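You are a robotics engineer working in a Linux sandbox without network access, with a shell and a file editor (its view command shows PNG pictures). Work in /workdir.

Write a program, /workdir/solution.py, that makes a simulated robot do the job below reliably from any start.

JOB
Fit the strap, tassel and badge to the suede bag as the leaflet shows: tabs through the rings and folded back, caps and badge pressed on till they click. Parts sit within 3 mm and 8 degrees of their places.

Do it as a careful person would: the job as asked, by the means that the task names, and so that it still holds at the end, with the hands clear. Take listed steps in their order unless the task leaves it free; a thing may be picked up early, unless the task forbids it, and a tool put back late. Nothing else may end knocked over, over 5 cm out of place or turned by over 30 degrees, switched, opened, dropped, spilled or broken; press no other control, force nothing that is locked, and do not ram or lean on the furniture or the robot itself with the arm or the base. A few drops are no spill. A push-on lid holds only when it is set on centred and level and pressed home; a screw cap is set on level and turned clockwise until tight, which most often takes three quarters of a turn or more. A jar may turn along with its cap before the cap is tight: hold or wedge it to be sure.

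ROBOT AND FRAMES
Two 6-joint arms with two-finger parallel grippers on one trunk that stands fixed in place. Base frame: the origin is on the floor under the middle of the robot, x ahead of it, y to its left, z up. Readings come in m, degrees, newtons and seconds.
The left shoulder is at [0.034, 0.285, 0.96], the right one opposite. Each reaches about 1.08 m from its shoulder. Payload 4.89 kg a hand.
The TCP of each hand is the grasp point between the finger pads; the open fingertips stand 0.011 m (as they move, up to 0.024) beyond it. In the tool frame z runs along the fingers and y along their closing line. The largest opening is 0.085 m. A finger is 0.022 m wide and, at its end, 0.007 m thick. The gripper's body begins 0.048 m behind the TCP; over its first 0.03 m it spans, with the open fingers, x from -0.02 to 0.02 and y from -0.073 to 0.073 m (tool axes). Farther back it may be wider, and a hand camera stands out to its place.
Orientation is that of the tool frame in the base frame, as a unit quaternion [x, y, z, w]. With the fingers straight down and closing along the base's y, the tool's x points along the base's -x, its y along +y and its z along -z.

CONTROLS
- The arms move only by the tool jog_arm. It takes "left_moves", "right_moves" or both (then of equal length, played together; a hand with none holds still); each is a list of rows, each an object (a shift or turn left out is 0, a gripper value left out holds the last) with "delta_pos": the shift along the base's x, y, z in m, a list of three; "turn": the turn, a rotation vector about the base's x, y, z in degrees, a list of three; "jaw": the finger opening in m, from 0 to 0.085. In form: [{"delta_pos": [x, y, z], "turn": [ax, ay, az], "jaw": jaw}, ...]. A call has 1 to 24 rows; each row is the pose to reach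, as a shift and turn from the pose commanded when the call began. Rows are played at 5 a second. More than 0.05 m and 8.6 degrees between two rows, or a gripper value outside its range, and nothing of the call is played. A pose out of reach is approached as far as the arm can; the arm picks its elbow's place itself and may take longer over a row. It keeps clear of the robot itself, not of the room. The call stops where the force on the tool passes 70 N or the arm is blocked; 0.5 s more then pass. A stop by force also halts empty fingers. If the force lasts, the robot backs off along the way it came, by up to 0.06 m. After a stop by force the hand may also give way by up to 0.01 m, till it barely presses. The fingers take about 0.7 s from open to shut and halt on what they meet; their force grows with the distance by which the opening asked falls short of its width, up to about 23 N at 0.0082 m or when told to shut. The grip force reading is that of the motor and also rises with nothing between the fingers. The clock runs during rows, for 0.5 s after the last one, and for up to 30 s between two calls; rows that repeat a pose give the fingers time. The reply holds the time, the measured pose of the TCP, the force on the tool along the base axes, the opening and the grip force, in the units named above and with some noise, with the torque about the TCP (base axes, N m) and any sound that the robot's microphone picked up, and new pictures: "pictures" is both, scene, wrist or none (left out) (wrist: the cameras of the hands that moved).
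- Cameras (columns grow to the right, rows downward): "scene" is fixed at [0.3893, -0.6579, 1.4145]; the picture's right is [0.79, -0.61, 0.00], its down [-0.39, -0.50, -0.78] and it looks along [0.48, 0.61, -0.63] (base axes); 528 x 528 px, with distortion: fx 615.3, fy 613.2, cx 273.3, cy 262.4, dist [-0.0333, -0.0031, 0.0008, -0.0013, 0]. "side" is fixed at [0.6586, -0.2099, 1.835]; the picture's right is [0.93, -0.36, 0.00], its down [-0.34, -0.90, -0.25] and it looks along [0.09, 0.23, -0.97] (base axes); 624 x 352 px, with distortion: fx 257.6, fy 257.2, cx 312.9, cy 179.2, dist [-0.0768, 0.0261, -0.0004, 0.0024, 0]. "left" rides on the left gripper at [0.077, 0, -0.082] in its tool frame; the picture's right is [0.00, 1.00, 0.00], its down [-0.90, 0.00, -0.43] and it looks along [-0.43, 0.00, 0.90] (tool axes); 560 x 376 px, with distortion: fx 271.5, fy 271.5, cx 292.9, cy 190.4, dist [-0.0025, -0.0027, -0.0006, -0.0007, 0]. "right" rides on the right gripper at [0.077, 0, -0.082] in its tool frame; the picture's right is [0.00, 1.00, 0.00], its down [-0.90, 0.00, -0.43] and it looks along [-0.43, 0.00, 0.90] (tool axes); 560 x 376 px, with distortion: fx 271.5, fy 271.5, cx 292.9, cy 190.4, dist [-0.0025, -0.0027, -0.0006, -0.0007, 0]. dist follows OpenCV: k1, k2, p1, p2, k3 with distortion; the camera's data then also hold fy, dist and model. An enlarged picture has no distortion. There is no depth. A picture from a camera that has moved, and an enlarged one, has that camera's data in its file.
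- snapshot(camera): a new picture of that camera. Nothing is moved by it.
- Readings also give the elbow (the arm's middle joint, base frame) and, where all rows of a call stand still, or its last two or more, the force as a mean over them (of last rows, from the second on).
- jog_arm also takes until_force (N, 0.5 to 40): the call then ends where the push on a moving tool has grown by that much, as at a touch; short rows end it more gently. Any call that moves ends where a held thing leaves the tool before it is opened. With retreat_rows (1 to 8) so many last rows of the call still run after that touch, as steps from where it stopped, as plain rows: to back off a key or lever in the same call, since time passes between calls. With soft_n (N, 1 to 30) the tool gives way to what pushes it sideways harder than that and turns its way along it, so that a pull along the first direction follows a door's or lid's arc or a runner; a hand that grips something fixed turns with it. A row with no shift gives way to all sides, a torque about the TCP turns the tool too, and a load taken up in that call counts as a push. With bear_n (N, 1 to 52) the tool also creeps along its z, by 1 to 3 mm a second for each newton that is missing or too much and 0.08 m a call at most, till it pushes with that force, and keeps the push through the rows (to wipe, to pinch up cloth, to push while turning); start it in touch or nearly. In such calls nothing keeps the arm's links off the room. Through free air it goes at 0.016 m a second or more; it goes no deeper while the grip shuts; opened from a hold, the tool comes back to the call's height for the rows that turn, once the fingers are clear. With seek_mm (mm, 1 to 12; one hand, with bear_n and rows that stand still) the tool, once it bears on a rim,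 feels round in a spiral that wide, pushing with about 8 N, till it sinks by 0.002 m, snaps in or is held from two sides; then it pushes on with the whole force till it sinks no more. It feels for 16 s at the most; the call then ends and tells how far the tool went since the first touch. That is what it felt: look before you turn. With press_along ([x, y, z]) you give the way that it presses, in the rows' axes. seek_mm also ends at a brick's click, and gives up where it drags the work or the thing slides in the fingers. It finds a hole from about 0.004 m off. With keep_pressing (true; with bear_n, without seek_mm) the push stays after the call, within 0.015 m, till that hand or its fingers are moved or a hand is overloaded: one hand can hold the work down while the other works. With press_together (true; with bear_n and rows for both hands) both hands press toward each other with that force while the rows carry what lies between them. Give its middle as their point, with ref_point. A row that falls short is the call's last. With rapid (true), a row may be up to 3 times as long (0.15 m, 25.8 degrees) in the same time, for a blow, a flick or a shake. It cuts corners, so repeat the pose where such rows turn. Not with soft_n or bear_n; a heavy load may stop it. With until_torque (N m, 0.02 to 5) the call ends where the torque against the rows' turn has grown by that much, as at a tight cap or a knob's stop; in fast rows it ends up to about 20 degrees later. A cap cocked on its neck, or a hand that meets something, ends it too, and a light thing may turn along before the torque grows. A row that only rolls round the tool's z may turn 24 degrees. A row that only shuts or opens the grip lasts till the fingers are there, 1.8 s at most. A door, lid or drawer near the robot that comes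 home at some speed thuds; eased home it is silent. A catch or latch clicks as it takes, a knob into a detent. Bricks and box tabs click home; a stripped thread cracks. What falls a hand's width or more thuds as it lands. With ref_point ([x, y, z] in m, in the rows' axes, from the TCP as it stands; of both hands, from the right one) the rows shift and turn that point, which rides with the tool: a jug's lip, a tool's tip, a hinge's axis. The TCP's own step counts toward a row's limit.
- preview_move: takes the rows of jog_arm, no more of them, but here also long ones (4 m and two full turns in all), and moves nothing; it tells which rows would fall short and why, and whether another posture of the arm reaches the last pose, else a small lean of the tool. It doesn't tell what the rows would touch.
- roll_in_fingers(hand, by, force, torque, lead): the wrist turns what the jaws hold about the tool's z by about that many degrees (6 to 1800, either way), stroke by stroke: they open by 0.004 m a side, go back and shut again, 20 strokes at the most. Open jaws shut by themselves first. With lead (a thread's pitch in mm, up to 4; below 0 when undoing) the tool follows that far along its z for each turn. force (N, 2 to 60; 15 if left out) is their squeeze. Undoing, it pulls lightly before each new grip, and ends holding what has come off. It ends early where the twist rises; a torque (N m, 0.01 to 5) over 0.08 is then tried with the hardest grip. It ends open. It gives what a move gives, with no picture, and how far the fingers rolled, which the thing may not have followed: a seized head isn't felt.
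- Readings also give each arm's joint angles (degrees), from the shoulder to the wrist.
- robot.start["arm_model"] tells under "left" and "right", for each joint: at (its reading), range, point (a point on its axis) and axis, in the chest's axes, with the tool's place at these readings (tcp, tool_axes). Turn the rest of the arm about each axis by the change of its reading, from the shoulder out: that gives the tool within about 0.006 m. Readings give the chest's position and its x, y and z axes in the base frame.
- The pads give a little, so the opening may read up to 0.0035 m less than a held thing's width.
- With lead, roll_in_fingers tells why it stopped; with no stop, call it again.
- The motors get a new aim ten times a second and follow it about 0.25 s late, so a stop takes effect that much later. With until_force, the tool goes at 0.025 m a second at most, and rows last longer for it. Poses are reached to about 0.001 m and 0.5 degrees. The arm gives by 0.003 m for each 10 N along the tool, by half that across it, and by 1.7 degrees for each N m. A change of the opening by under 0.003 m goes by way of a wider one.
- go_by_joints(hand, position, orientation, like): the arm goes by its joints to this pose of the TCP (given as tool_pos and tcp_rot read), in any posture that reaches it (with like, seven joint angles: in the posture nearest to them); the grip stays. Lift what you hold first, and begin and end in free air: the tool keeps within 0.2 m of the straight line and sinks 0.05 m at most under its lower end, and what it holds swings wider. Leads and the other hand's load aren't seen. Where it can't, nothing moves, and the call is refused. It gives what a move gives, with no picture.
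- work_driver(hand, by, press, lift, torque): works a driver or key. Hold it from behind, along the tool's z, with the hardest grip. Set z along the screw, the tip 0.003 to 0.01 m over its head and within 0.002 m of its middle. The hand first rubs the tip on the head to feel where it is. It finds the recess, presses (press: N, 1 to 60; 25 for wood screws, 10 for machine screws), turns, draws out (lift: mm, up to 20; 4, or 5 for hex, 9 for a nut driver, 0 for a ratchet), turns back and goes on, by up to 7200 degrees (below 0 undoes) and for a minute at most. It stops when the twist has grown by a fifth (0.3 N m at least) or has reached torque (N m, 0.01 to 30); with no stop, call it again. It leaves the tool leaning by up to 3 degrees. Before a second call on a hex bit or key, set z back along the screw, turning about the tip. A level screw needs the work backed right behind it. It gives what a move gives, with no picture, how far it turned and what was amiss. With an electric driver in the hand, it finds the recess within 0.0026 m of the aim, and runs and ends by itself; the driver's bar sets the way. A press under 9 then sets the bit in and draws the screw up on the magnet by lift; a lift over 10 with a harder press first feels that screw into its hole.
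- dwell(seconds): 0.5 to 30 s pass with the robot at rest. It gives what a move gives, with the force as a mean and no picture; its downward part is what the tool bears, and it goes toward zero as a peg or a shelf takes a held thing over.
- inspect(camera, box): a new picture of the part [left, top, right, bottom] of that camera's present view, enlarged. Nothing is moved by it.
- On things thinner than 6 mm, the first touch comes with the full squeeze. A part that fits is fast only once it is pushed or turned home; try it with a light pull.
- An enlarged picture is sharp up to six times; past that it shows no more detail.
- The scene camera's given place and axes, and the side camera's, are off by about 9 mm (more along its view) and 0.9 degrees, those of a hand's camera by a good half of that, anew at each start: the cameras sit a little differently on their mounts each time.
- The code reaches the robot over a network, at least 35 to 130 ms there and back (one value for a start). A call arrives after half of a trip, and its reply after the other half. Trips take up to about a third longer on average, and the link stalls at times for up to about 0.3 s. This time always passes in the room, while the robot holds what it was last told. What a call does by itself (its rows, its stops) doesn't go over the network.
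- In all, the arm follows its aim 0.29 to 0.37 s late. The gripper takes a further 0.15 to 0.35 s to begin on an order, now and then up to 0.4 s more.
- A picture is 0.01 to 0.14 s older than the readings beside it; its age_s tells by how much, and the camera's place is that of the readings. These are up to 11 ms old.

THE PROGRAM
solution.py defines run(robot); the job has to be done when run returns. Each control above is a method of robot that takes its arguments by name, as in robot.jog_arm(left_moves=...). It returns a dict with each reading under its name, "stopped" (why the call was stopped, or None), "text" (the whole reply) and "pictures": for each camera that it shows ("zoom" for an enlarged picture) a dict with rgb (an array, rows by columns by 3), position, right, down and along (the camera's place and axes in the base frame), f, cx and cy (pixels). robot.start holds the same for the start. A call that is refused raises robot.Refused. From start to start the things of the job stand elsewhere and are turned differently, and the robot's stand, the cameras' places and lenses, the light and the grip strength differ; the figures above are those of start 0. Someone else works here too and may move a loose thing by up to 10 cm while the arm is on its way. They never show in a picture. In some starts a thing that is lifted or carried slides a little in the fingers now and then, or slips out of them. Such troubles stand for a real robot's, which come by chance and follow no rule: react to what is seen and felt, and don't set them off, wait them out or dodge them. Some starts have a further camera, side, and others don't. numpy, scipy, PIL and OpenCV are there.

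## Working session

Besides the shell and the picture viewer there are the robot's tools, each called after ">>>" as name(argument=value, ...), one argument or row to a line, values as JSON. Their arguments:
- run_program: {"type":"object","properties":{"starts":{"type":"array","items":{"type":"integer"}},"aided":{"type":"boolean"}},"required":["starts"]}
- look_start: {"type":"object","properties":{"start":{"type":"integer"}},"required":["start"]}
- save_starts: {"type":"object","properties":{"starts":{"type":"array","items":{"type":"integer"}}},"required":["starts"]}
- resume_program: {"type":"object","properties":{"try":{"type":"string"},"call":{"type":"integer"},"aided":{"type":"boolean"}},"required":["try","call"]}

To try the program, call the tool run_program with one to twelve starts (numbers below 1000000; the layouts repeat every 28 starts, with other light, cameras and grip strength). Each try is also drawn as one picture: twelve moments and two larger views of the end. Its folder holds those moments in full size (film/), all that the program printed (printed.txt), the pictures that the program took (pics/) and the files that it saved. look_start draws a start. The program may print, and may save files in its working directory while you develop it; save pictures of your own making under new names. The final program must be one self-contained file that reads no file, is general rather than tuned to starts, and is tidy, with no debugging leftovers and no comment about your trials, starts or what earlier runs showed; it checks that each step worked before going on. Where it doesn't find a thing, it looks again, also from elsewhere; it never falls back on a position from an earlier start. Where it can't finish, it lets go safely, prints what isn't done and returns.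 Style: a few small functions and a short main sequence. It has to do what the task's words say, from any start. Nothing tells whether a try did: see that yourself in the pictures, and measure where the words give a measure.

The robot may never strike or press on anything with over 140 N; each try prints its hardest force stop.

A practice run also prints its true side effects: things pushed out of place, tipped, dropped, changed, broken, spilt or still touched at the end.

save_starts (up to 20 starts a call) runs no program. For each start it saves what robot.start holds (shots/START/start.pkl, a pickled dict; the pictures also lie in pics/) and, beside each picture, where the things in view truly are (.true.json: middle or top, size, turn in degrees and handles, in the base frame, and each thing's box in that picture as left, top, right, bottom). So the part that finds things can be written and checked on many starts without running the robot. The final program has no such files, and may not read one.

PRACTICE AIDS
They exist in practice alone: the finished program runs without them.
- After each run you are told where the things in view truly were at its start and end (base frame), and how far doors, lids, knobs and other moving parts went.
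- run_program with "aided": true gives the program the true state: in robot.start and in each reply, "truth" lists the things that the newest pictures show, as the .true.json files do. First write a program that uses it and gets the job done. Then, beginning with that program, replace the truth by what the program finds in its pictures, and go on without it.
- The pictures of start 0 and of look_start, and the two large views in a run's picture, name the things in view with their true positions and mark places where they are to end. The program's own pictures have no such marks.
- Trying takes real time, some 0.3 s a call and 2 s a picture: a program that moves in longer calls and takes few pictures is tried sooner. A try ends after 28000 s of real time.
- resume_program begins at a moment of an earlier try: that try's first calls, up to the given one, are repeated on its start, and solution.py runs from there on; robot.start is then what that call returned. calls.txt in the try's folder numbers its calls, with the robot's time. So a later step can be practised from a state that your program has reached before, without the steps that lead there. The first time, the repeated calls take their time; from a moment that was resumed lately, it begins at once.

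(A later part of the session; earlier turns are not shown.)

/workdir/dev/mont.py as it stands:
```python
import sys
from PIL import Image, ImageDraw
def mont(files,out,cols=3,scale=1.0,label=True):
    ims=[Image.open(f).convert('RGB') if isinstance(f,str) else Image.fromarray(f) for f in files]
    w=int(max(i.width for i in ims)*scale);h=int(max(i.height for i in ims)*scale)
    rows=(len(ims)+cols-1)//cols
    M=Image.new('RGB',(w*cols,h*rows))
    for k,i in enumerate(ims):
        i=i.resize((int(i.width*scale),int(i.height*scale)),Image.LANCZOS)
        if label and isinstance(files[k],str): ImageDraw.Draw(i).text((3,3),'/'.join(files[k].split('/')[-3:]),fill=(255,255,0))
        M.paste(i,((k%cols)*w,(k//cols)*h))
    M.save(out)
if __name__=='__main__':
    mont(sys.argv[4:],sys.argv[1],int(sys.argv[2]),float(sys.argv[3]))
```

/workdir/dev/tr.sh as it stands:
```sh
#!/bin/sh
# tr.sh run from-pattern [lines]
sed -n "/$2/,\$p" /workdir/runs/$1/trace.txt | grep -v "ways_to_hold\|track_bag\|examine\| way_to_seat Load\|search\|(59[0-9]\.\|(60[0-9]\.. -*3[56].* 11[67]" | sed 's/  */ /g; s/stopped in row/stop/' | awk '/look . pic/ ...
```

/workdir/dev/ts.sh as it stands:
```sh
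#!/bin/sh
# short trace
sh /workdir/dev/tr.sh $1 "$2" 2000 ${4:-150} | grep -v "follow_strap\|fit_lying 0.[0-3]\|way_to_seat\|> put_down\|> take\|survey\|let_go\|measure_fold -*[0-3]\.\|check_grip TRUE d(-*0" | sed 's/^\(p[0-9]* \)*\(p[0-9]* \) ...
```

```bash
cd /workdir; cat src/i_steps.py
```

```text
# ---------------------------------------------------------------- the steps of the leaflet

def hand_for(bench, seat):
    """The hand that can stand upright over a seat."""
    return bench.body.left if min(gap(seat.pose, tab.root) for tab in STRAP_TABS) < 0.05 else bench.body.right


def over_seat(bench, hand, place, along=0.0, above=0.0):
    """The tool's pose that holds the part so far along and above its place on the bag."""
    return bench.bag @ place @ shift(0, along, above) @ hand.load.grip


def fingertips(bench, place, along=0.0, above=0.0):
    """The tool's pose with the tips of its nearly shut fingers so far along and above a place on the bag."""
    return bench.bag @ place @ shift(0, along, above + tip_length(0.009)) @ pointing(90)


def look_down(bench, seat):
    hand = hand_for(bench, seat)
    travel(bench, hand, fingertips(bench, seat.pose, 0.02, 0.05), 0.05)
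    view = hand.look(carry(bench.bag @ seat.pose, (0, -0.026, 0)), 0.16)
    track_bag(bench, view)
    return view


def press_tab(bench, seat, flat):
    """Pushes a tab back with the fingertips, half over or flat over its studs. Their height tells whether it lies flat."""
    hand, tab = hand_for(bench, seat), seat.tab
    radius = np.mean([gap(at_height(tab.root, 0), stud) for stud in tab.studs])
    way = [(0.036, tab.length + 0.01), (0.036, radius + 0.004), (0, radius)]
    way += [(-0.7 * radius, 0.6 * radius), (-radius, 0.008), (-radius, -0.003)] if flat else [(0.011 - radius, radius)]
    over, beside, *stroke = (fingertips(bench, tab.root, *point) for point in way)
    hand.move(*[over] * 4, beside, step=0.02, jaw=0.009)
    hand.move(*stroke, step=0.004, until_force=9)
    bench.folds[tab] = 45 if not flat else 90 if gap(hand.pose, fingertips(bench, tab.root, -radius)) < 0.0035 else 70
    hand.move(raised(stroke[-1], 0.038))


def seat_error(bench, seat):
    """Looks at a hung part, after leaning over a tab that would hide it. Returns its pose in the frame of its seat."""
    view = look_down(bench, seat)
    if bench.folds[seat.tab] < 70 and measure_fold(bench, view, seat.tab) < 25:
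        press_tab(bench, seat, flat=False)
        view = look_down(bench, seat)
    bar = inverse(seat.pose) @ seat.tab.root
    folded = bench.folds[seat.tab] > 75
    swings = turn(*grid([-2, -10] if folded else [-2, -10, -18], 0, np.linspace(-1, 1, 13) * (24 if folded else 60)).T)
    seeds = at_height(every(bench.bag @ seat.pose @ bar, swings, inverse(bar)), BAG_TOP + seat.pose[2, 3])
    score, pose = refit(seat.part, [view], seeds, FLAT, 0.0045)
    error = inverse(bench.bag @ seat.pose) @ pose
    if score < 0.6 * LEAST_LIKENESS or gap(error @ bar, bar) > 0.02:
        if not folded:
            bench.filled.discard(seat)
        raise Setback(f"the {seat.part.name} is not on its tab")
    return error


def misfit(error):
    """How much of the allowed 3 mm and 8 degrees an error takes up."""
    return max(np.hypot(*error[:2, 3]) / 0.003, abs(wrapped(heading(error))) / 8)


def thread(bench, seat, hand, place):
    """Lowers a ring over its tab, and bends the tab half over so that the ring stays at its root."""
    tab = seat.tab
    if seat.part is RING:
        trailing = shift(0, 0.4, 0.12) if bench.filled else place @ shift(0, 0.18, 0.16)
        travel(bench, hand, hand.drawn_in(over_seat(bench, hand, trailing)), headroom=STRAP_HEADROOM)
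    travel(bench, hand, over_seat(bench, hand, place, 0.015, tab.length + 0.02), headroom=0.012)
    view = hand.look(carry(bench.bag @ tab.root, (0, 0.02, 0.03)), 0.2)
    track_bag(bench, view)
    lean = np.radians(measure_fold(bench, view, tab))
    check_grip(hand, view)
    back, top = tab.length * np.sin(lean) + 0.004, tab.length * np.cos(lean)
    low = min(0.5 * tab.length, top - 0.008)
    hand.ease(over_seat(bench, hand, place, -back, top + 0.01), 0.001)
    way = [(-back, top + 0.002), (-low * np.tan(lean) - 0.004, low), (-low - 0.011, low), (-low, low), (-0.004, 0.004)]
    goals = [over_seat(bench, hand, place, *point) for point in way]
    expect_arrival(hand, hand.move(*goals, step=0.005, until_force=6), goals[-1])
    hand.ease(over_seat(bench, hand, place, above=0.001), 0.0007, until_force=4)
    release(hand)
    bench.folds[tab], bench.lead = 45, (hand, (bench.bag @ place)[:3, 3])
    seat_error(bench, seat)
    bench.filled.add(seat)
    bench.lead = None


def take_hung(bench, seat, error):
    """Takes hold of a part that hangs on its tab, and returns the hand."""
    hand, pose = hand_for(bench, seat), bench.bag @ seat.pose @ error
    ways = ways_to_hold(bench, hand, seat.part, pose, seat)
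    if not ways:
        raise Setback(f"the fingers cannot get at the {seat.part.name}")
    take(bench, hand, pose, ways[0][1])
    return hand


def unhang(bench, seat, error):
    """Takes a ring to lift it off its tab, which it will draw upright."""
    take_hung(bench, seat, error)
    bench.filled.remove(seat)
    bench.folds[seat.tab] = 0


def hang_out(bench, hand):
    """Lifts the whole strap by the ring in hand, and lets its far end down on bare table."""
    spot = bench.free_spot(hand, carry(bench.bag, (0, 0.36, 0)))
    along = pointing(bearing(spot - hand.base), [35, 10])[:, :3, 2]
    top, low = hand.drawn_in(hand.rolled(spot + np.outer([0.6, 0.3], UP), along, hand.roll(hand.pose)))
    travel(bench, hand, top, headroom=STRAP_HEADROOM)
    expect_arrival(hand, hand.move(low, step=0.02), low)
    bench.duds.clear()


def spread_strap(bench, seat):
    """Takes the strap, as it was followed from a seat, by its middle and lays it out in an even bow."""
    hand, way = bench.body.left, -np.sign(seat.pose[0, 3])
    for offset, side in itertools.product((0, -2, 2, -4, 4), (0, 180)):
        link = bench.lay.links[len(bench.lay.links) // 2 + offset]
        start = shift(*link[:2, 3], max(link[2, 3] - 0.012, TABLE + 0.0015)) @ pointing(bearing(link[:, 1]) + side)
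        goal = at_height(bench.bag @ STRAP_MIDDLE @ shift(way * offset * LINK), TABLE + 0.004) @ pointing(90 - 90 * way + side)
        start, goal = tools = raised(np.array([start, goal]), tip_length(0))
        if (link[2, 3] > TABLE - 0.01 and hand.reaches(tools).all() and np.ptp(hand.roll(tools)) < 180
                and clearance(bench.obstacles(0.004), tools, hand_hull(0.045)).min() > 0):
            travel(bench, hand, raised(start, 0.03), 0.045, 0.07)
            hand.ease(start, 0.002, until_force=3)
            hand.set_jaw(0)
            hand.move(*raised(tools, 0.02), goal, step=0.01, until_force=4)
            release(hand, 0.03, 0.06)
            return


def tidy_strap(bench):
    """Looks at the hung strap. If it is twisted, a ring is hung anew; if it lies askew, it is spread out."""
    for seat in 2 * RING_SEATS[::-1]:
        error = seat_error(bench, seat)
        read_strap(bench, bench.body.left, bench.bag @ seat.pose @ error, [seat])
        if abs(winding_after(bench.lay)) > 180:
            unhang(bench, seat, error)
            roll_over(bench, seat)
            thread(bench, seat, bench.body.left, seat.pose)
        elif bench.lay:
            if gap(bench.lay.links[len(bench.lay.links) // 2], bench.bag @ STRAP_MIDDLE) < 0.02:
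                return
            spread_strap(bench, seat)


def hang_strap(bench):
    """Hangs both rings. A strap whose second ring is not to be had is hauled in by its first."""
    hand = bench.body.left
    while empty := [seat for seat in RING_SEATS if seat not in bench.filled]:
        try:
            seat = fetch_ring(bench, empty)
        except Astray:
            for seat in bench.filled.intersection(RING_SEATS):
                unhang(bench, seat, seat_error(bench, seat))
                hang_out(bench, hand)
                thread(bench, seat, hand, seat.pose)
            raise
        thread(bench, seat, hand, seat.pose)
        if len(empty) == 1:
            tidy_strap(bench)


def hang(bench, seat):
    if seat.part is RING:
        hang_strap(bench)
    elif seat not in bench.filled:
        thread(bench, seat, *fetch(bench, seat))


def nudge(bench, seat, error, allowance=(0, 0, 0)):
    """Takes hold of a hung part and slides it to its seat, or beyond it by an x, y and yaw."""
    hand = take_hung(bench, seat, error)
    goal = bench.bag @ seat.pose @ shift(*allowance[:2]) @ turn(z=allowance[2] - heading(error)) @ shift(*-error[:2, 3]) @ error
    hand.ease(goal @ hand.load.grip, 0.0005, until_force=5)
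    release(hand)
    bench.folds[seat.tab] = min(bench.folds[seat.tab], 85)


def fold(bench, seat):
    """Sees to it that a tab lies folded flat over its ring; a ring that is in the way is drawn into the fold."""
    hang(bench, seat)
    for number in range(7):
        if bench.folds[seat.tab] == 90:
            return
        error = seat_error(bench, seat)
        if misfit(error) > 1.3 and number % 3 < 2:
            nudge(bench, seat, error)
        else:
            press_tab(bench, seat, flat=True)
    raise Setback("the tab does not lie flat")


def align(bench, *seats):
    """Nudges hung parts until all lie well in their places, allowing for how far each has sprung back."""
    settled, nudges, allowances = 0, 0, {}
    for seat in itertools.cycle(seats):
        error = seat_error(bench, seat)
        settled = settled + 1 if misfit(error) < min(0.55 + 0.04 * nudges, 0.85) else 0
        if settled == len(seats):
            return
        if not settled:
            if nudges == 9:
                raise Setback(f"the {seat.part.name} will not stay in its place")
            sprung, most = np.array([*error[:2, 3], wrapped(heading(error))]), np.array([0.004, 0.003, 10])
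            allowances[seat] = np.clip(allowances[seat] - 0.7 * sprung, -most, most) if seat in allowances else np.zeros(3)
            nudge(bench, seat, error, allowances[seat])
            nudges += 1


def aim(bench, hand, seat, place):
    """Brings a part just over its fitting, by a picture that shows both."""
    hover = over_seat(bench, hand, place, above=0.002) @ shift(z=-0.018)
    travel(bench, hand, hover)
    hand.ease(hover, 0.002)
    track_bag(bench, hand.look())
    view, foot = hand.look(carry(bench.bag @ place, 0.01 * UP), 0.022 + size_of(seat.part)), at_height(seat.pose, 0)
    check_grip(hand, view)
    view.blank_out(carry(hand.held, 1.05 * seat.part.hull))
    score, pose = search(seat.fitting, [view], scattered(bench.bag @ foot, 0.0045, 0.0015), (0.01, 0.01, 0, 0, 0, 0), 0.001, 0.00015)
    if score < 0.7 * LEAST_LIKENESS:
        raise Setback(f"the place of the {seat.part.name} is not to be seen")
    bench.bag = pose @ inverse(foot)
    hand.ease(over_seat(bench, hand, place, above=0.007), 0.0004, until_force=4)


def push_home(bench, seat):
    """Presses with the fingertips on a part that sits loosely on its fitting."""
    view, meant = look_down(bench, seat), bench.bag @ raised(seat.pose, 0.001)
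    score, pose = refit(seat.part, [view.hand.look(meant[:3, 3], 0.035 + size_of(seat.part))], meant, FLAT)
    if score > 0.6 * LEAST_LIKENESS and gap(pose, meant) < 0.002:
        over, home = (fingertips(bench, seat.pose, above=above) for above in (0.016, -0.004))
        view.hand.set_jaw(0.002)
        view.hand.ease(over, 0.001)
        view.hand.move(home, step=0.002, until_force=25)
        view.hand.move(over)


def press_on(bench, seat):
    """Sets a cap or the badge on its fitting and presses till it clicks."""
    hand, place = fetch(bench, seat)
    aim(bench, hand, seat, place)
    home, clicks = over_seat(bench, hand, place), bench.body.clicks
    hand.move(raised(home, 0.006), home, step=0.001, until_force=4)
    if (hand.pose - home)[2, 3] > 0.0018 and bench.body.clicks == clicks:
        bench.body.play({hand: [hand.pose] * 6}, bear_n=12, seek_mm=3, press_along=[0, 0, -1])
    if bench.body.clicks == clicks:
        hand.move(raised(hand.pose, -0.008), step=0.001, until_force=15)
    release(hand, 0.01)
    bench.lead = hand, (bench.bag @ place)[:3, 3]
    if bench.body.clicks == clicks:
        push_home(bench, seat)
    if bench.body.clicks == clicks:
        raise Setback(f"the {seat.part.name} did not click")
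    bench.filled.add(seat)
    bench.lead = None


# ---------------------------------------------------------------- the whole job

def let_go(bench):
    """Puts down what the hands hold and takes them clear."""
    for hand in bench.body.hands:
        if hand.load and hand.width > hand.load.width - 0.004:
            pose = hand.held
            sole = min(carry(pose, hand.load.part.hull)[:, 2].min(), carry(hand.pose, hand_hull(hand.width))[:, 2].min())
            put_down(bench, hand, shift(*bench.free_spot(hand, pose[:3, 3]) - (*pose[:2, 3], sole)) @ pose)
        elif gap(hand.pose, hand.rest) > 0.03:
            release(hand)
    park(bench, bench.body.hands)


def attempt(bench, name, step, *arguments):
    """Takes a step, and again after a fresh look round if it does not work out."""
    for number in range(7):
        try:
            if number:
                let_go(bench)
                survey(bench)
            step(bench, *arguments)
            return True
        except Setback as setback:
            print(f"{name}: {setback}")
    return False


def steps(bench):
    """The name, function and arguments of each step."""
    return [("find the bag", survey),
            *((f"gauge the {hand.side} camera", calibrate, hand) for hand in bench.body.hands),
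            ("lay out the bag", lay_out_bag),
            ("hang the strap", hang_strap),
            *((f"fold the {seat.tab.name}", fold, seat) for seat in RING_SEATS),
            ("align the strap rings", align, *RING_SEATS),
            *((f"check the {seat.tab.name}", fold, seat) for seat in RING_SEATS),
            *((f"press on {seat.name}", press_on, seat) for seat in CAP_SEATS[:4]),
            ("hang the tassel", hang, TASSEL_SEAT),
            ("fold the middle tab", fold, TASSEL_SEAT),
            ("align the tassel", align, TASSEL_SEAT),
            ("check the middle tab", fold, TASSEL_SEAT),
            ("press on the cap of the middle tab", press_on, CAP_SEATS[4]),
            ("press on the badge", press_on, BADGE_SEAT),
            ("check the tassel's place", align, TASSEL_SEAT),
            ("check the strap rings' places", align, *RING_SEATS)]


def run(robot):
    bench, not_done, stuck = Bench(robot), [], False
    for name, step, *arguments in steps(bench):
        if stuck or not attempt(bench, name, step, *arguments):
            not_done.append(name)
            stuck = stuck or step is not align
    attempt(bench, "take the hands clear", let_go)
    print("Not done: " + "; ".join(not_done) if not_done else "Strap, tassel and badge are fitted.")
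```

```bash
cd /workdir; cat src/f_strap.py src/g_rolling.py; cat dev/trace.py
```

```text
# ---------------------------------------------------------------- following the strap

# How the strap lies: the poses of its links from a ring on, and by how many degrees it is wound up.
Lay = namedtuple("Lay", "links winding")


def link_fit(view, poses):
    """The logarithm of how well a picture shows a link of the strap at each pose."""
    rim, shown, _, weights, miss = view.match(STRAP_LINK, poses)
    borders, spine = view.pixels(rim), view.project(carry(poses, STRAP_LINK.place * (0, 1, 0)))
    across = unit(spine[:, 1:2] - spine[:, :1])[..., ::-1] * (1, -1)
    outside = borders + 4 * across * np.sign(np.sum(across * (borders - spine), -1, keepdims=True))
    found = weights / (1 + (miss / 0.0015) ** 2) * (1 - 0.7 * view.sample(view.colour("strap"), outside))
    return np.log((np.where(shown, found, 0.4).mean(1) + 0.25) * colour_likeness(STRAP_LINK, [view], poses) ** 1.5 + 0.02)


def follow_strap(bench, views, ring, seat, chance):
    """Follows the strap link by link from a ring that is taken to be a seat's. Returns a score and the links' poses."""
    side = -np.sign(seat.pose[0, 3])
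    chains, scores, strains = (ring @ STRAP_END)[None, None], np.zeros(1), np.zeros((1, 3))
    for at_ease in STRAP_AT_EASE * (1, side, side):
        parents = chance.integers(len(chains), size=3000)
        changes = chance.laplace(size=(len(parents), 3))
        strains = strains[parents] * (0.8, 0.5, 0) + changes * (14, 6.5, 2.5)
        half_turns = turn(*(at_ease + strains).T / 2)
        links = chains[parents, -1] @ half_turns @ shift(y=LINK)
        borders = carry(links, STRAP_LINK.place)
        sunk = np.max((TABLE - borders[..., 2]).clip(0) * on_plan(bench.table, borders - (0.015, 0, 0)), 1)
        scores = (scores[parents] + np.mean([link_fit(view, links) for view in views], 0) - 100 * sunk
                  - 0.04 * np.abs(changes).sum(1) - np.sum((strains / (250, 50, 18)) ** 2, 1))
        kept = np.argsort(0.15 * chance.gumbel(size=len(scores)) - scores)[:150]
        chains = np.concatenate([chains[parents[kept]], (links @ half_turns)[kept, None]], 1)
        scores, strains = scores[kept], strains[kept]
    return np.exp(scores.max() / len(STRAP_AT_EASE)), chains[scores.argmax()]


def winding(links):
    """Twist plus writhe of the strap in degrees, with its ends led straight up. It is 0 for a strap at ease."""
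    def solid_angle(a, b, c):
        return 2 * np.arctan2(np.sum(a * np.cross(b, c), -1), 1 + np.sum(a * b + b * c + c * a, -1))

    twist = turn_between(np.eye(4), inverse(links[:-1]) @ links[1:])[:, 1].sum()
    spine = np.array([raised(links[0], 9), *links, raised(links[-1], 9)])[:, :3, 3]
    chords = unit(spine[None] - spine[:, None])
    first, second, third, fourth = chords[:-1, :-1], chords[1:, :-1], chords[1:, 1:], chords[:-1, 1:]
    return twist + np.degrees(np.triu(solid_angle(first, second, third) + solid_angle(first, third, fourth), 2).sum())


def read_strap(bench, hand, ring, seats):
    """Looks at the strap from three sides and notes how it lies. Returns the one of some seats that a ring belongs on."""
    middle = (carry(ring, (0, 0.06, 0)) - hand.base) * (1, 1, 0)
    middle = hand.base + unit(middle) * min(np.linalg.norm(middle), 0.72)
    views = []
    for yaw in (-100, 0, 100)[::1 if hand.roll(hand.pose) > 0 else -1]:
        travel(bench, hand, at_height(shift(*middle), TABLE + 0.32) @ turn(z=yaw) @ shift(-0.12) @ pointing(0), WIDEST)
        views.append(hand.look())
    hung = [bench.bag @ seat.tab.root @ turn(z=180) for seat in RING_SEATS if seat not in seats and seat in bench.filled]
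    chance, readings = np.random.default_rng(0), []
    for seat in itertools.islice(itertools.cycle(seats), 4):
        score, links = follow_strap(bench, views, ring, seat, chance)
        readings.append((score * all(gap(links[-1] @ shift(y=0.04), end) < 0.045 for end in hung), seat, np.array([*links[:-1], *hung])))
    score, seat, links = max(readings, key=lambda reading: reading[0])
    bench.lay = Lay(links, winding(links)) if score > (0.2 if hung else 0.35) else None
    return seat


def spin(pose):
    """The bearing that a ring's bar would have with the strap's end swung straight down."""
    bar, along = pose[..., :3, 0], pose[..., :3, 1]
    return bearing(bar + along * bar[..., 2:] / (1.001 - along[..., 2:]))


def winding_after(lay, *moves):
    """How far the strap is wound up after some moves, or 0 if its lay is not known.
    A move is a hand, its grip, and the ring's poses before and after."""
    if lay is None:
        return 0
    total = lay.winding
    for hand, grip, start, goal in moves:
        rolled = hand.roll(start @ grip) - hand.roll(goal @ grip)
        before, after = (bearing((pose - lay.links[-1])[..., 3]) for pose in (start, goal))
        total = total + rolled + wrapped(spin(goal) - spin(start) - rolled) - 2 * wrapped(after - before)
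    return total


# ---------------------------------------------------------------- rolling a strap ring over between the hands

# The right hand pinches the ring's bar, and the left one takes the leather end back by its sides.
PINCHES = [Load(RING, shift(0.009, -0.039) @ pointing(90, 90) @ turn(z=side), 0.004) for side in (90, -90)]
RING_GRIP = shift(0, 0.016, -0.003) @ pointing(90, -7) @ shift(z=-tip_length(0.024))


def way_to_roll(bench, seat, pose, ways):
    """The loads of the left and the right hand, and the ring's poses before and after the roll that does most good."""
    hand, helper = bench.body.hands
    point = carry(bench.bag, (0, 0.22, 0.16))
    stand = shift(*point) @ turn(z=bearing(point - helper.base) - 90) @ turn(x=-25)
    offers, best = stand @ turn(y=np.arange(0, 360, 10)), (np.inf,)
    ways = [(cost + 20 * max(load.grip[1, 2] - 0.05, 0), load) for cost, load in ways]
    for (cost, load), pinch, flip in itertools.product(sorted(ways, key=lambda way: way[0])[:60], PINCHES, (0, 180)):
        tools, end = offers @ load.grip, stand @ turn(y=flip)
        wound = winding_after(bench.lay, (hand, load.grip, pose, offers), (helper, pinch.grip, offers, end),
                              (hand, RING_GRIP, stand, bench.bag @ seat.pose))
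        costs = (cost + 0.01 * np.abs(np.abs(wound) - flip) + flip / 180 + ((180 - tilt(tools)) / 30) ** 2
                 + 0.05 * (np.abs(helper.roll(offers @ pinch.grip)) - 120).clip(0))
        costs[~(hand.reaches(tools) & helper.reaches(offers @ pinch.grip))] = np.inf
        best = min(best, (costs.min(), load, pinch, offers[costs.argmin()], end), key=lambda choice: choice[0])
    if best[0] == np.inf:
        raise Setback("there is no way to roll the strap ring over")
    return best[1:]


def hand_over(giver, taker, load):
    """One hand takes the ring out of the other, after a look from both."""
    ready = giver.held @ load.grip @ shift(z=-0.045)
    expect_arrival(taker, taker.move(ready, jaw=load.width + 0.025), ready)
    views = [hand.look(giver.held[:3, 3], 0.1) for hand in (giver, taker)]
    seeds = every(giver.held @ RING.heart, turn(*grid([-20, 0, 20], [-40, -20, 0, 20, 40], [-30, -15, 0, 15, 30]).T), inverse(RING.heart))
    score, pose = search(RING.shape, views, scattered(seeds, 0.003, 0.003, [-0.003, 0, 0.003]), LOOSE, 0.002, 0.0003)
    if score < 0.5 * LEAST_LIKENESS:
        raise Setback("the strap ring does not sit well in the fingers")
    for back, within in ((0.012, 0.002), (0, 0.0007)):
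        taker.ease(pose @ load.grip @ shift(z=-back), within, until_force=4)
    taker.set_jaw(0)
    if abs(taker.width - load.width) > 0.003:
        release(taker, back=0.045)
        raise Setback("the strap ring did not pass from hand to hand")
    taker.load = load
    release(giver, back=0.045)


def roll_over(bench, seat):
    """Passes the ring in the left hand to the right one and back, till it is face up and its strap is not twisted."""
    hand, helper = bench.body.hands
    for _ in range(4):
        pose = hand.held
        load, pinch, offer, end = way_to_roll(bench, seat, pose, [(0, hand.load)])
        travel(bench, hand, offer @ load.grip, headroom=STRAP_HEADROOM)
        hand_over(hand, helper, pinch)
        expect_arrival(helper, helper.move(end @ pinch.grip), end @ pinch.grip)
        hand_over(helper, hand, Load(RING, turn(y=180 * (tilt(end) > 90)) @ RING_GRIP, 0.024))
        if bench.lay:
            wound = winding_after(bench.lay, (hand, load.grip, pose, offer), (helper, pinch.grip, offer, end))
            bench.lay = bench.lay._replace(winding=wound)
        view = hand.look(end[:3, 3], 0.1)
        check_grip(hand, view)
        as_meant, reversed_ = likeness(RING.shape, [view], hand.held @ turn(y=[0, 180]), 0.0005)
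        if reversed_ > as_meant:
            hand.load, bench.lay = hand.load._replace(grip=turn(y=180) @ hand.load.grip), None
        if tilt(hand.held) < 90 and abs(winding_after(bench.lay, (hand, hand.load.grip, hand.held, bench.bag @ seat.pose))) < 180:
            return
    raise Setback("the strap ring will not come face up")


def fetch_ring(bench, seats):
    """Finds a loose strap ring and gets it face up into the left hand. Returns the one of some seats that it belongs on."""
    hand, pose, ways = find_hold(bench, RING)
    seat = read_strap(bench, hand, pose, seats)
    load, _ = way_to_seat(bench, hand, seat, pose, ways)
    take(bench, hand, pose, load or way_to_roll(bench, seat, pose, ways)[0])
    if not load or hand.width < load.width - 0.003:
        roll_over(bench, seat)
    return seat

# ---- dev only
import time, pickle, re, functools, traceback, builtins
np.set_printoptions(precision=4,suppress=True,linewidth=200)
class Dev: pass
D=Dev(); D.f=open('trace.txt','w'); D.n=0; D.t=0; D.truth=[]; D.known={}; D.views=[]; D.stack=[]; D.t0=time.time(); D.bench=None; D.part='cap'; D.res=[]
def log(*a): builtins.print(f'{D.n} t{D.t:.0f}',' '*len(D.stack),*a,file=D.f,flush=True)
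def print(*a): builtins.print(f'[{D.n} t{D.t:.0f}]',*[x[:60] if str(x).startswith('Not done') else x for x in a]); log('!!',*a)
def mm(v): return '('+' '.join(f'{1000*x:.1f}' for x in v)+')'
def ps(P): return f'{mm(P[:3,3])}y{heading(P):.1f}t{tilt(P):.0f}'
def fmt(r):
    if isinstance(r,np.ndarray) and r.shape==(4,4): return ps(r)
    if isinstance(r,Load): return f'Load[{mm(r.grip[:3,3])} z{r.grip[:3,2].round(2)} x{r.grip[:3,0].round(1)} w{r.width}]'
    if isinstance(r,Hand): return r.side
    if isinstance(r,(Seat,Tab,Part)): return r.name
    if isinstance(r,(float,np.floating)): return f'{r:.3f}'
    if isinstance(r,tuple): return ' '.join(map(fmt,r))
    if isinstance(r,(list,np.ndarray)): return f'n={len(r)}'
    return '' if r is None or isinstance(r,(Bench,View,Shape)) else str(r)[:40]
class Spy:
    def __init__(s,robot): s._r=robot; s.start=robot.start; s.Refused=robot.Refused; D.truth=robot.start.get('truth',[])
    def __getattr__(s,name):
        def f(**k):
            r=getattr(s._r,name)(**k); D.n+=1; D.t=r.get('t',D.t); D.truth=r.get('truth',D.truth)
            if 't' in r:
                ex=[re.sub(r'the force on the tool changed.*','F',l)[:110] for l in r['text'].split('\n') if not l.startswith(('left_','right_','chest','t:','left joints','right joints'))]
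                for h in ('left','right'):
                    if h+'_moves' in k and (ex or np.abs(r[h+'_contact_force']).max()>2.2 or 'delta_pos' not in k[h+'_moves'][0] and k[h+'_moves'][0]['jaw']==0): log('.',h[0],mm(r[h+'_tool_pos']),'F',r[h+'_contact_force'],'w',r[h+'_width'],*ex)
                for h in D.bench.body.hands if D.bench else ():
                    if h.side+'_moves' in k and h.load: D.part=h.load.part.name
            return r
        return f
def tpose(t): return shift(*t['centre'])@turn(z=t.get('yaw',0))
def tbag():
    for t in D.truth:
        if 'bag' in t['name']: D.known['bag']=at_height(tpose(t)@shift(y=-0.005),BAG_TOP)
    return D.known.get('bag')
def tnear(name,p):
    c=[t for t in D.truth if name in t['name']]
    if not c: return ''
    t=min(c,key=lambda t:np.linalg.norm(t['centre']-p)); return f"TRUE d{mm(t['centre']-p)}y{t.get('yaw')}t{t.get('tilt')}"
def ident(P):
    for v in D.views[::-1]:
        for t in v['truth']:
            if 'own_corners' in t: return 'LRRL'[np.linalg.norm(t['own_corners']-carry(P,(0,.02,0)),axis=1).argmin()]
    return '?'
def trel(*names):
    B=D.bench.bag if D.bench.bag is not None else tbag()
    if B is None: return ''
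    o=[]
    for t in D.truth:
        q=carry(inverse(B),t['centre'])
        if any(n in t['name'] for n in names) and np.abs(q).max()<0.2: o.append(f"{t['name'][:9]} {t['now']}" if 'now' in t else f"{t['name'].split()[-1]} {mm(q)}y{wrapped(t.get('yaw',0)-heading(B)):.0f}t{t.get('tilt')}")
    return 'TRUE '+'; '.join(o) if o else ''
def traced(name,enter=False,extra=None):
    fn=globals()[name]
    @functools.wraps(fn)
    def g(*a,**k):
        if enter: log('>',name,*map(fmt,a))
        D.stack.append(name)
        try: r=fn(*a,**k)
        finally: D.stack.pop()
        if not enter or extra or r is not None: log(name,fmt(r),extra(r,*a) if extra else '')
        return r
    globals()[name]=g
_look=Hand.look
def look(self,*a):
    v=_look(self,*a); log('look',self.side[0],'pic',len(D.views))
    D.views.append(dict(n=D.n,side=self.side,tool=v.tool,focal=v.focal,centre=v.centre,width=self.width,mount=self.mount,cast=self.cast,stack=list(D.stack),truth=D.truth,bag=D.bench.bag,board=D.bench.board,load=self.load and (self.load.part.name,self.load.grip))); return v
Hand.look=look
_play=Body.play
def play(self,routes,*a,**k):
    o={h:h.pose for h in routes}; r=_play(self,routes,*a,**k)
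    for h,p in routes.items(): D.res.append((D.n,h.side,len(p),gap(o[h],p[-1]),gap(p[-2],p[-1]) if len(p)>1 else 0,(h.pose-p[-1])[:3,3],bool(r['stopped']),list(D.stack)))
    return r
Body.play=play
_search=search
def search(*a,**k):
    r=_search(*a,**k)
    if D.stack and D.stack[-1] in('check_grip','track_bag','calibrate','take','seat_error','aim','push_home','hand_over'): log('search',f'{r[0]:.2f}',ps(inverse(a[1][0].tool)@r[1]) if D.stack[-1]=='check_grip' else ps(r[1]))
    return r
_lk=likeness
def likeness(*a):
    r=_lk(*a)
    if D.stack and D.stack[-1]=='roll_over': log('faces',r)
    return r
def install():
    G=globals(); state=lambda r,b,s,*a: trel(s.part.name,*(['tab'] if s.tab else []))
    for n,e,x in (('survey',False,lambda r,b: ps(b.bag)+trel('bag')),('calibrate',False,lambda r,b,h: mm((inverse(MOUNT)@h.mount)[:3,3])+ps(b.bag)+trel('bag')),
        ('lead_bag',True,lambda r,b,p:'goal '+ps(p[-1])),('track_bag',False,lambda r,b,v:trel('bag')),('measure_fold',False,lambda *a:trel('tab')),
        ('fit_lying',False,lambda r,p,*a:tnear(p.name,r[1][:3,3])),('examine',False,None),('ways_to_hold',False,None),('way_to_seat',False,None),('way_to_right',False,None),('take',True,None),
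        ('check_grip',False,lambda r,h,v:tnear(h.load.part.name,(v.tool@inverse(h.load.grip))[:3,3])),('put_down',True,lambda r,b,h,p:tnear(D.part,p[:3,3])),('let_go',True,None),
        ('thread',True,None),('fold',True,None),('press_on',True,state),('seat_error',False,state),('nudge',True,None),('push_home',True,None),('hang_out',True,None),('aim',False,None),('read_strap',False,lambda r,b,h,p,s:f'{b.lay and (round(b.lay.winding),mm(carry(inverse(b.bag),b.lay.links[17,:3,3])))} TRUE '+ident(p)),('roll_over',True,lambda r,b,s:b.lay and b.lay.winding),('way_to_roll',False,None),('hand_over',True,None),('spread_strap',True,None),('follow_strap',False,lambda r,*a:f'{a[3].name[18:23]} {winding(r[1]):.0f}'),('press_tab',False,lambda r,b,s:b.folds[s.tab])):
        if n in G: traced(n,e,x)
    _init=Bench.__init__
    def init(self,robot): _init(self,robot); D.bench=self
    Bench.__init__=init
    _attempt=attempt
    def att(bench,name,*a):
        pickle.dump(dict(name=name,hands={h.side:(h.mount,h.cast,h.offset,{k:v for k,v in h.lens.items()}) for h in bench.body.hands},bag=bench.bag,folds=list(bench.folds.values()),filled=[s.name for s in bench.filled]),open(f'state{D.n}.pkl','wb'))
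        log('=====',name)
        if D.stop and D.stop in name: return False
        return _attempt(bench,name,*a)
    G['attempt']=att
D.stop=None; D.main=run
def run(robot):
    install()
    try: D.main(Spy(robot))
    except Exception: print(traceback.format_exc()[-400:] if "Exception: done" not in traceback.format_exc() else "")
    finally: pickle.dump(D.res,open('res.pkl','wb')); pickle.dump(D.views,open('views.pkl','wb')); print('real',round(time.time()-D.t0),'pics',len(D.views))
```

```bash
cd /workdir; sh dev/ts.sh 023_start36 "." 110 170
```

```text
0 t0 ===== find the bag
3 t2 ===== gauge the left camera
p4 9 t15 calibrate (-6.2 -3.7 -0.8)(850.6 77.8 796.0)y-181.8t0TRUE bag (-0.5 4.8 -21.0)y-0t0
9 t15 ===== gauge the right camera
p7 16 t33 calibrate (-4.2 1.2 -12.6)(850.6 78.1 796.0)y-182.2t0TRUE bag (-0.6 5.1 -21.0)y0t0
16 t33 ===== lay out the bag
19 t38 > lead_bag n=34
p10 24 t50 . l (851.2 48.7 832.9) F [-1.1, -2.1, 0.5] w 0.0027
25 t56 . l (895.2 129.7 843.4) F [0.2, -0.4, -16.3] w 0.0034
26 t59 . l (749.8 89.0 839.3) F [3.1, 2.4, -6.6] w 0.0034
28 t62 lead_bag goal (749.0 58.3 796.0)y0.0t0
31 t65 ===== hang the strap
p14 34 t67 fit_lying 0.609 (736.7 481.6 745.0)y-174.3t0 TRUE d(-0.7 -0.6 0.0)y-176.0t0
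p15 35 t67 fit_lying 0.569 (660.2 318.3 745.0)y-214.5t0 TRUE d(-1.2 -0.3 -0.0)y145.0t0
p16 37 t72 fit_lying 0.527 (735.9 480.7 745.0)y-174.5t0 TRUE d(0.1 0.3 0.0)y-176.0t0
43 t84 read_strap  left-hand tab (-154, '(-48.2 155.2 -45.7)') TRUE L
p20 51 t102 . l (736.1 467.0 764.4) F [-0.3, -0.9, 0.1] w 0.0241
51 t102 > thread  left-hand tab left (-90.0 101.2 5.0)y0.0t0
p22 64 t125 measure_fold 53.000 TRUE left leat 52.5; right lea 0.5
64 t125 seat_error (0.6 -1.7 0.0)y4.7t10 TRUE ring (-89.8 99.4 4.0)y4t12; left leat 52.5; right lea 0.5
p25 68 t128 fit_lying 0.553 (644.7 325.4 745.0)y-178.1t0 TRUE d(-1.7 -0.4 -0.0)y-179.0t0
p26 70 t133 fit_lying 0.512 (643.2 325.2 745.0)y-177.4t0 TRUE d(-0.2 -0.2 -0.0)y-179.0t0
76 t145 read_strap  right-hand tab None TRUE R
p30 87 t166 . l (643.8 311.1 765.9) F [0.4, -1.2, 2.9] w 0.0241
87 t166 > thread  right-hand tab left (90.0 101.2 5.0)y0.0t0
p32 104 t194 measure_fold 51.000 TRUE right lea 51.0; left leat 52.6
104 t194 seat_error (0.9 2.1 -0.0)y0.3t18 TRUE ring (-86.0 98.5 5.0)y-10t12; ring (91.2 100.5 7.0)y2t11; right lea 51.0; left leat 52.6
p33 106 t197 measure_fold 53.000 TRUE left leat 52.6; right lea 51.0
106 t197 seat_error (4.7 -3.5 0.0)y-9.5t10 TRUE ring (-85.5 98.0 5.0)y-10t12; ring (91.7 99.5 7.0)y2t11; left leat 52.6; right lea 51.0
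112 t207 read_strap  left-hand tab None TRUE L
p37 115 t217 measure_fold 51.000 TRUE right lea 51.0; left leat 52.6
115 t217 seat_error (1.1 -2.1 -0.0)y1.7t2 TRUE ring (-86.0 98.7 5.0)y-10t12; ring (91.1 100.6 7.0)y2t11; right lea 51.0; left leat 52.6
121 t227 read_strap  right-hand tab None TRUE R
p41 124 t237 measure_fold 53.000 TRUE left leat 52.6; right lea 51.0
124 t237 seat_error (4.7 -3.4 0.0)y-9.5t10 TRUE ring (-85.7 98.3 5.0)y-10t12; ring (91.4 99.8 7.0)y2t11; left leat 52.6; right lea 51.0
130 t246 read_strap  left-hand tab None TRUE L
p45 133 t257 measure_fold 51.000 TRUE right lea 51.0; left leat 52.6
133 t257 seat_error (1.1 -0.3 0.0)y1.7t2 TRUE ring (-85.8 98.5 5.0)y-10t12; ring (91.3 100.4 7.0)y2t11; right lea 51.0; left leat 52.6
139 t267 read_strap  right-hand tab None TRUE R
139 t267 ===== fold the right-hand tab
139 t267 > fold  right-hand tab
p49 142 t277 measure_fold 51.000 TRUE right lea 51.0; left leat 52.6
142 t277 seat_error (1.7 1.5 -0.0)y2.5t18 TRUE ring (-86.0 98.4 5.0)y-10t12; ring (91.1 100.4 7.0)y2t11; right lea 51.0; left leat 52.6
144 t285 . l (839.8 106.2 828.5) F [-0.8, -0.5, 0.7] w 0.009 heard: click stop 23 (left hand): F
145 t286 press_tab 90
145 t286 ===== fold the left-hand tab
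145 t286 > fold  left-hand tab
p50 147 t288 measure_fold 53.000 TRUE left leat 52.6; right lea 89.9
147 t288 seat_error (4.7 -3.3 0.0)y-9.4t10 TRUE ring (-85.6 98.4 5.0)y-10t12; ring (90.5 98.9 5.0)y4t3; left leat 52.6; right lea 89.9
147 t288 > nudge  left-hand tab (4.7 -3.3 0.0)y-9.4t10
p51 153 t296 . l (665.2 169.7 821.4) F [-0.3, 0.2, 0.1] w 0.0244
154 t297 . l (657.8 173.7 820.7) F [-1.3, -2.5, -0.8] w 0.0244
p52 160 t303 measure_fold 32.000 TRUE left leat 31.5; right lea 89.8
160 t303 seat_error (-0.2 -0.3 -0.0)y0.1t10 TRUE ring (-90.7 101.5 4.0)y-1t14; ring (90.3 98.7 5.0)y4t3; left leat 31.5; right lea 89.8
162 t311 . l (661.2 99.5 828.7) F [-0.9, 0.3, 1.2] w 0.0092 heard: click stop 23 (left hand): F
163 t313 press_tab 90
163 t313 ===== align the strap rings
p53 165 t315 seat_error (0.4 -2.4 0.0)y4.8t2 TRUE ring (-90.0 101.3 5.0)y-2t3; ring (90.0 99.4 5.0)y4t3; right lea 89.7; left leat 90.0
165 t315 > nudge  right-hand tab (0.4 -2.4 0.0)y4.8t2 n=3
p54 176 t328 . l (837.4 177.7 819.7) F [0.7, 0.0, 0.6] w 0.0242
p55 181 t334 seat_error (0.4 -0.6 0.0)y-1.5t2 TRUE ring (-89.5 101.4 5.0)y-2t3; ring (89.5 98.6 6.0)y4t5; left leat 89.9; right lea 80.2
p56 183 t337 seat_error (-1.4 -2.1 0.0)y4.9t2 TRUE ring (-90.2 101.3 5.0)y-1t3; ring (88.9 99.8 6.0)y5t5; right lea 80.2; left leat 89.9
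183 t337 > nudge  right-hand tab (-1.4 -2.1 0.0)y4.9t2 n=3
p57 193 t349 . l (835.7 178.3 822.0) F [0.7, -0.2, 0.7] w 0.0246
p58 199 t356 seat_error (0.4 -0.9 0.0)y-1.5t2 TRUE ring (-89.7 101.3 5.0)y-3t3; ring (88.3 100.0 6.0)y5t6; left leat 89.9; right lea 73.5
p59 201 t358 seat_error (-1.9 -0.2 0.0)y4.8t2 TRUE ring (-89.9 101.8 5.0)y-3t3; ring (88.1 99.9 6.0)y5t6; right lea 73.5; left leat 89.9
201 t358 > nudge  right-hand tab (-1.9 -0.2 0.0)y4.8t2 n=3
p60 212 t372 . l (834.2 178.0 821.2) F [0.2, -0.3, 0.8] w 0.0249
213 t373 . l (842.0 180.8 820.7) F [-0.8, -3.4, 1.5] w 0.0244
214 t374 . l (842.4 180.7 820.8) F [-3.0, -4.7, 1.6] w 0.0244
215 t375 . l (842.4 181.0 820.5) F [-3.8, -6.7, 0.5] w 0.0244
216 t376 . l (842.3 181.0 820.6) F [-3.1, -7.9, -1.1] w 0.0244
p61 220 t382 seat_error (0.6 -0.6 0.0)y-1.9t2 TRUE ring (-89.7 101.4 5.0)y-3t3; ring (88.3 97.8 7.0)y7t14; left leat 89.9; right lea 52.6
p62 222 t384 seat_error (-2.1 -4.2 0.0)y6.7t2 TRUE ring (-89.9 101.4 5.0)y-3t3; ring (88.1 98.4 7.0)y7t14; right lea 52.6; left leat 89.9
222 t384 > nudge  right-hand tab (-2.1 -4.2 0.0)y6.7t2 n=3
p63 230 t394 . l (834.8 176.6 821.4) F [-0.2, -0.7, -0.3] w 0.0259
231 t396 . l (844.7 180.3 821.2) F [-0.1, -3.7, 2.5] w 0.0259
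232 t397 . l (844.6 180.4 821.5) F [-0.4, -6.5, 3.0] w 0.0259
233 t398 . l (844.6 180.4 821.5) F [0.1, -5.5, 3.8] w 0.0259
234 t399 . l (844.4 180.6 821.7) F [-0.8, -7.0, 2.5] w 0.0259
p64 238 t404 seat_error (0.7 -0.7 0.0)y-2.1t2 TRUE ring (-89.6 101.3 5.0)y-3t3; ring (93.5 102.7 9.0)y-14t33; left leat 89.8; right lea -25.0
p65 240 t407 !! align the strap rings: the strap ring is not on its tab
p68 247 t417 !! align the strap rings: the strap ring is not on its tab
p71 254 t428 !! align the strap rings: the strap ring is not on its tab
p74 261 t438 !! align the strap rings: the strap ring is not on its tab
p77 268 t448 !! align the strap rings: the strap ring is not on its tab
p80 275 t459 !! align the strap rings: the strap ring is not on its tab
p83 282 t469 !! align the strap rings: the strap ring is not on its tab
282 t469 ===== check the right-hand tab
282 t469 > fold  right-hand tab
p84 284 t471 !! check the right-hand tab: the strap ring is not on its tab
289 t477 > fold  right-hand tab
p87 291 t481 !! check the right-hand tab: the strap ring is not on its tab
296 t487 > fold  right-hand tab
p90 298 t492 !! check the right-hand tab: the strap ring is not on its tab
303 t498 > fold  right-hand tab
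p93 305 t502 !! check the right-hand tab: the strap ring is not on its tab
310 t509 > fold  right-hand tab
p96 312 t513 !! check the right-hand tab: the strap ring is not on its tab
317 t519 > fold  right-hand tab
p99 319 t523 !! check the right-hand tab: the strap ring is not on its tab
324 t529 > fold  right-hand tab
p102 326 t534 !! check the right-hand tab: the strap ring is not on its tab
326 t534 ===== take the hands clear
329 t540 !! Not done: align the strap rings; check the right-hand tab; check the left-hand tab; press on cap 1 of the right-hand tab; press on cap 2 of the right-hand tab
329 t540 !! real 420 pics 103
```

```bash
cd /workdir; python dev/rv.py 3 1 023_start36:17,18,19,27,28,29,34,35,36
```

```text
(no output)
```

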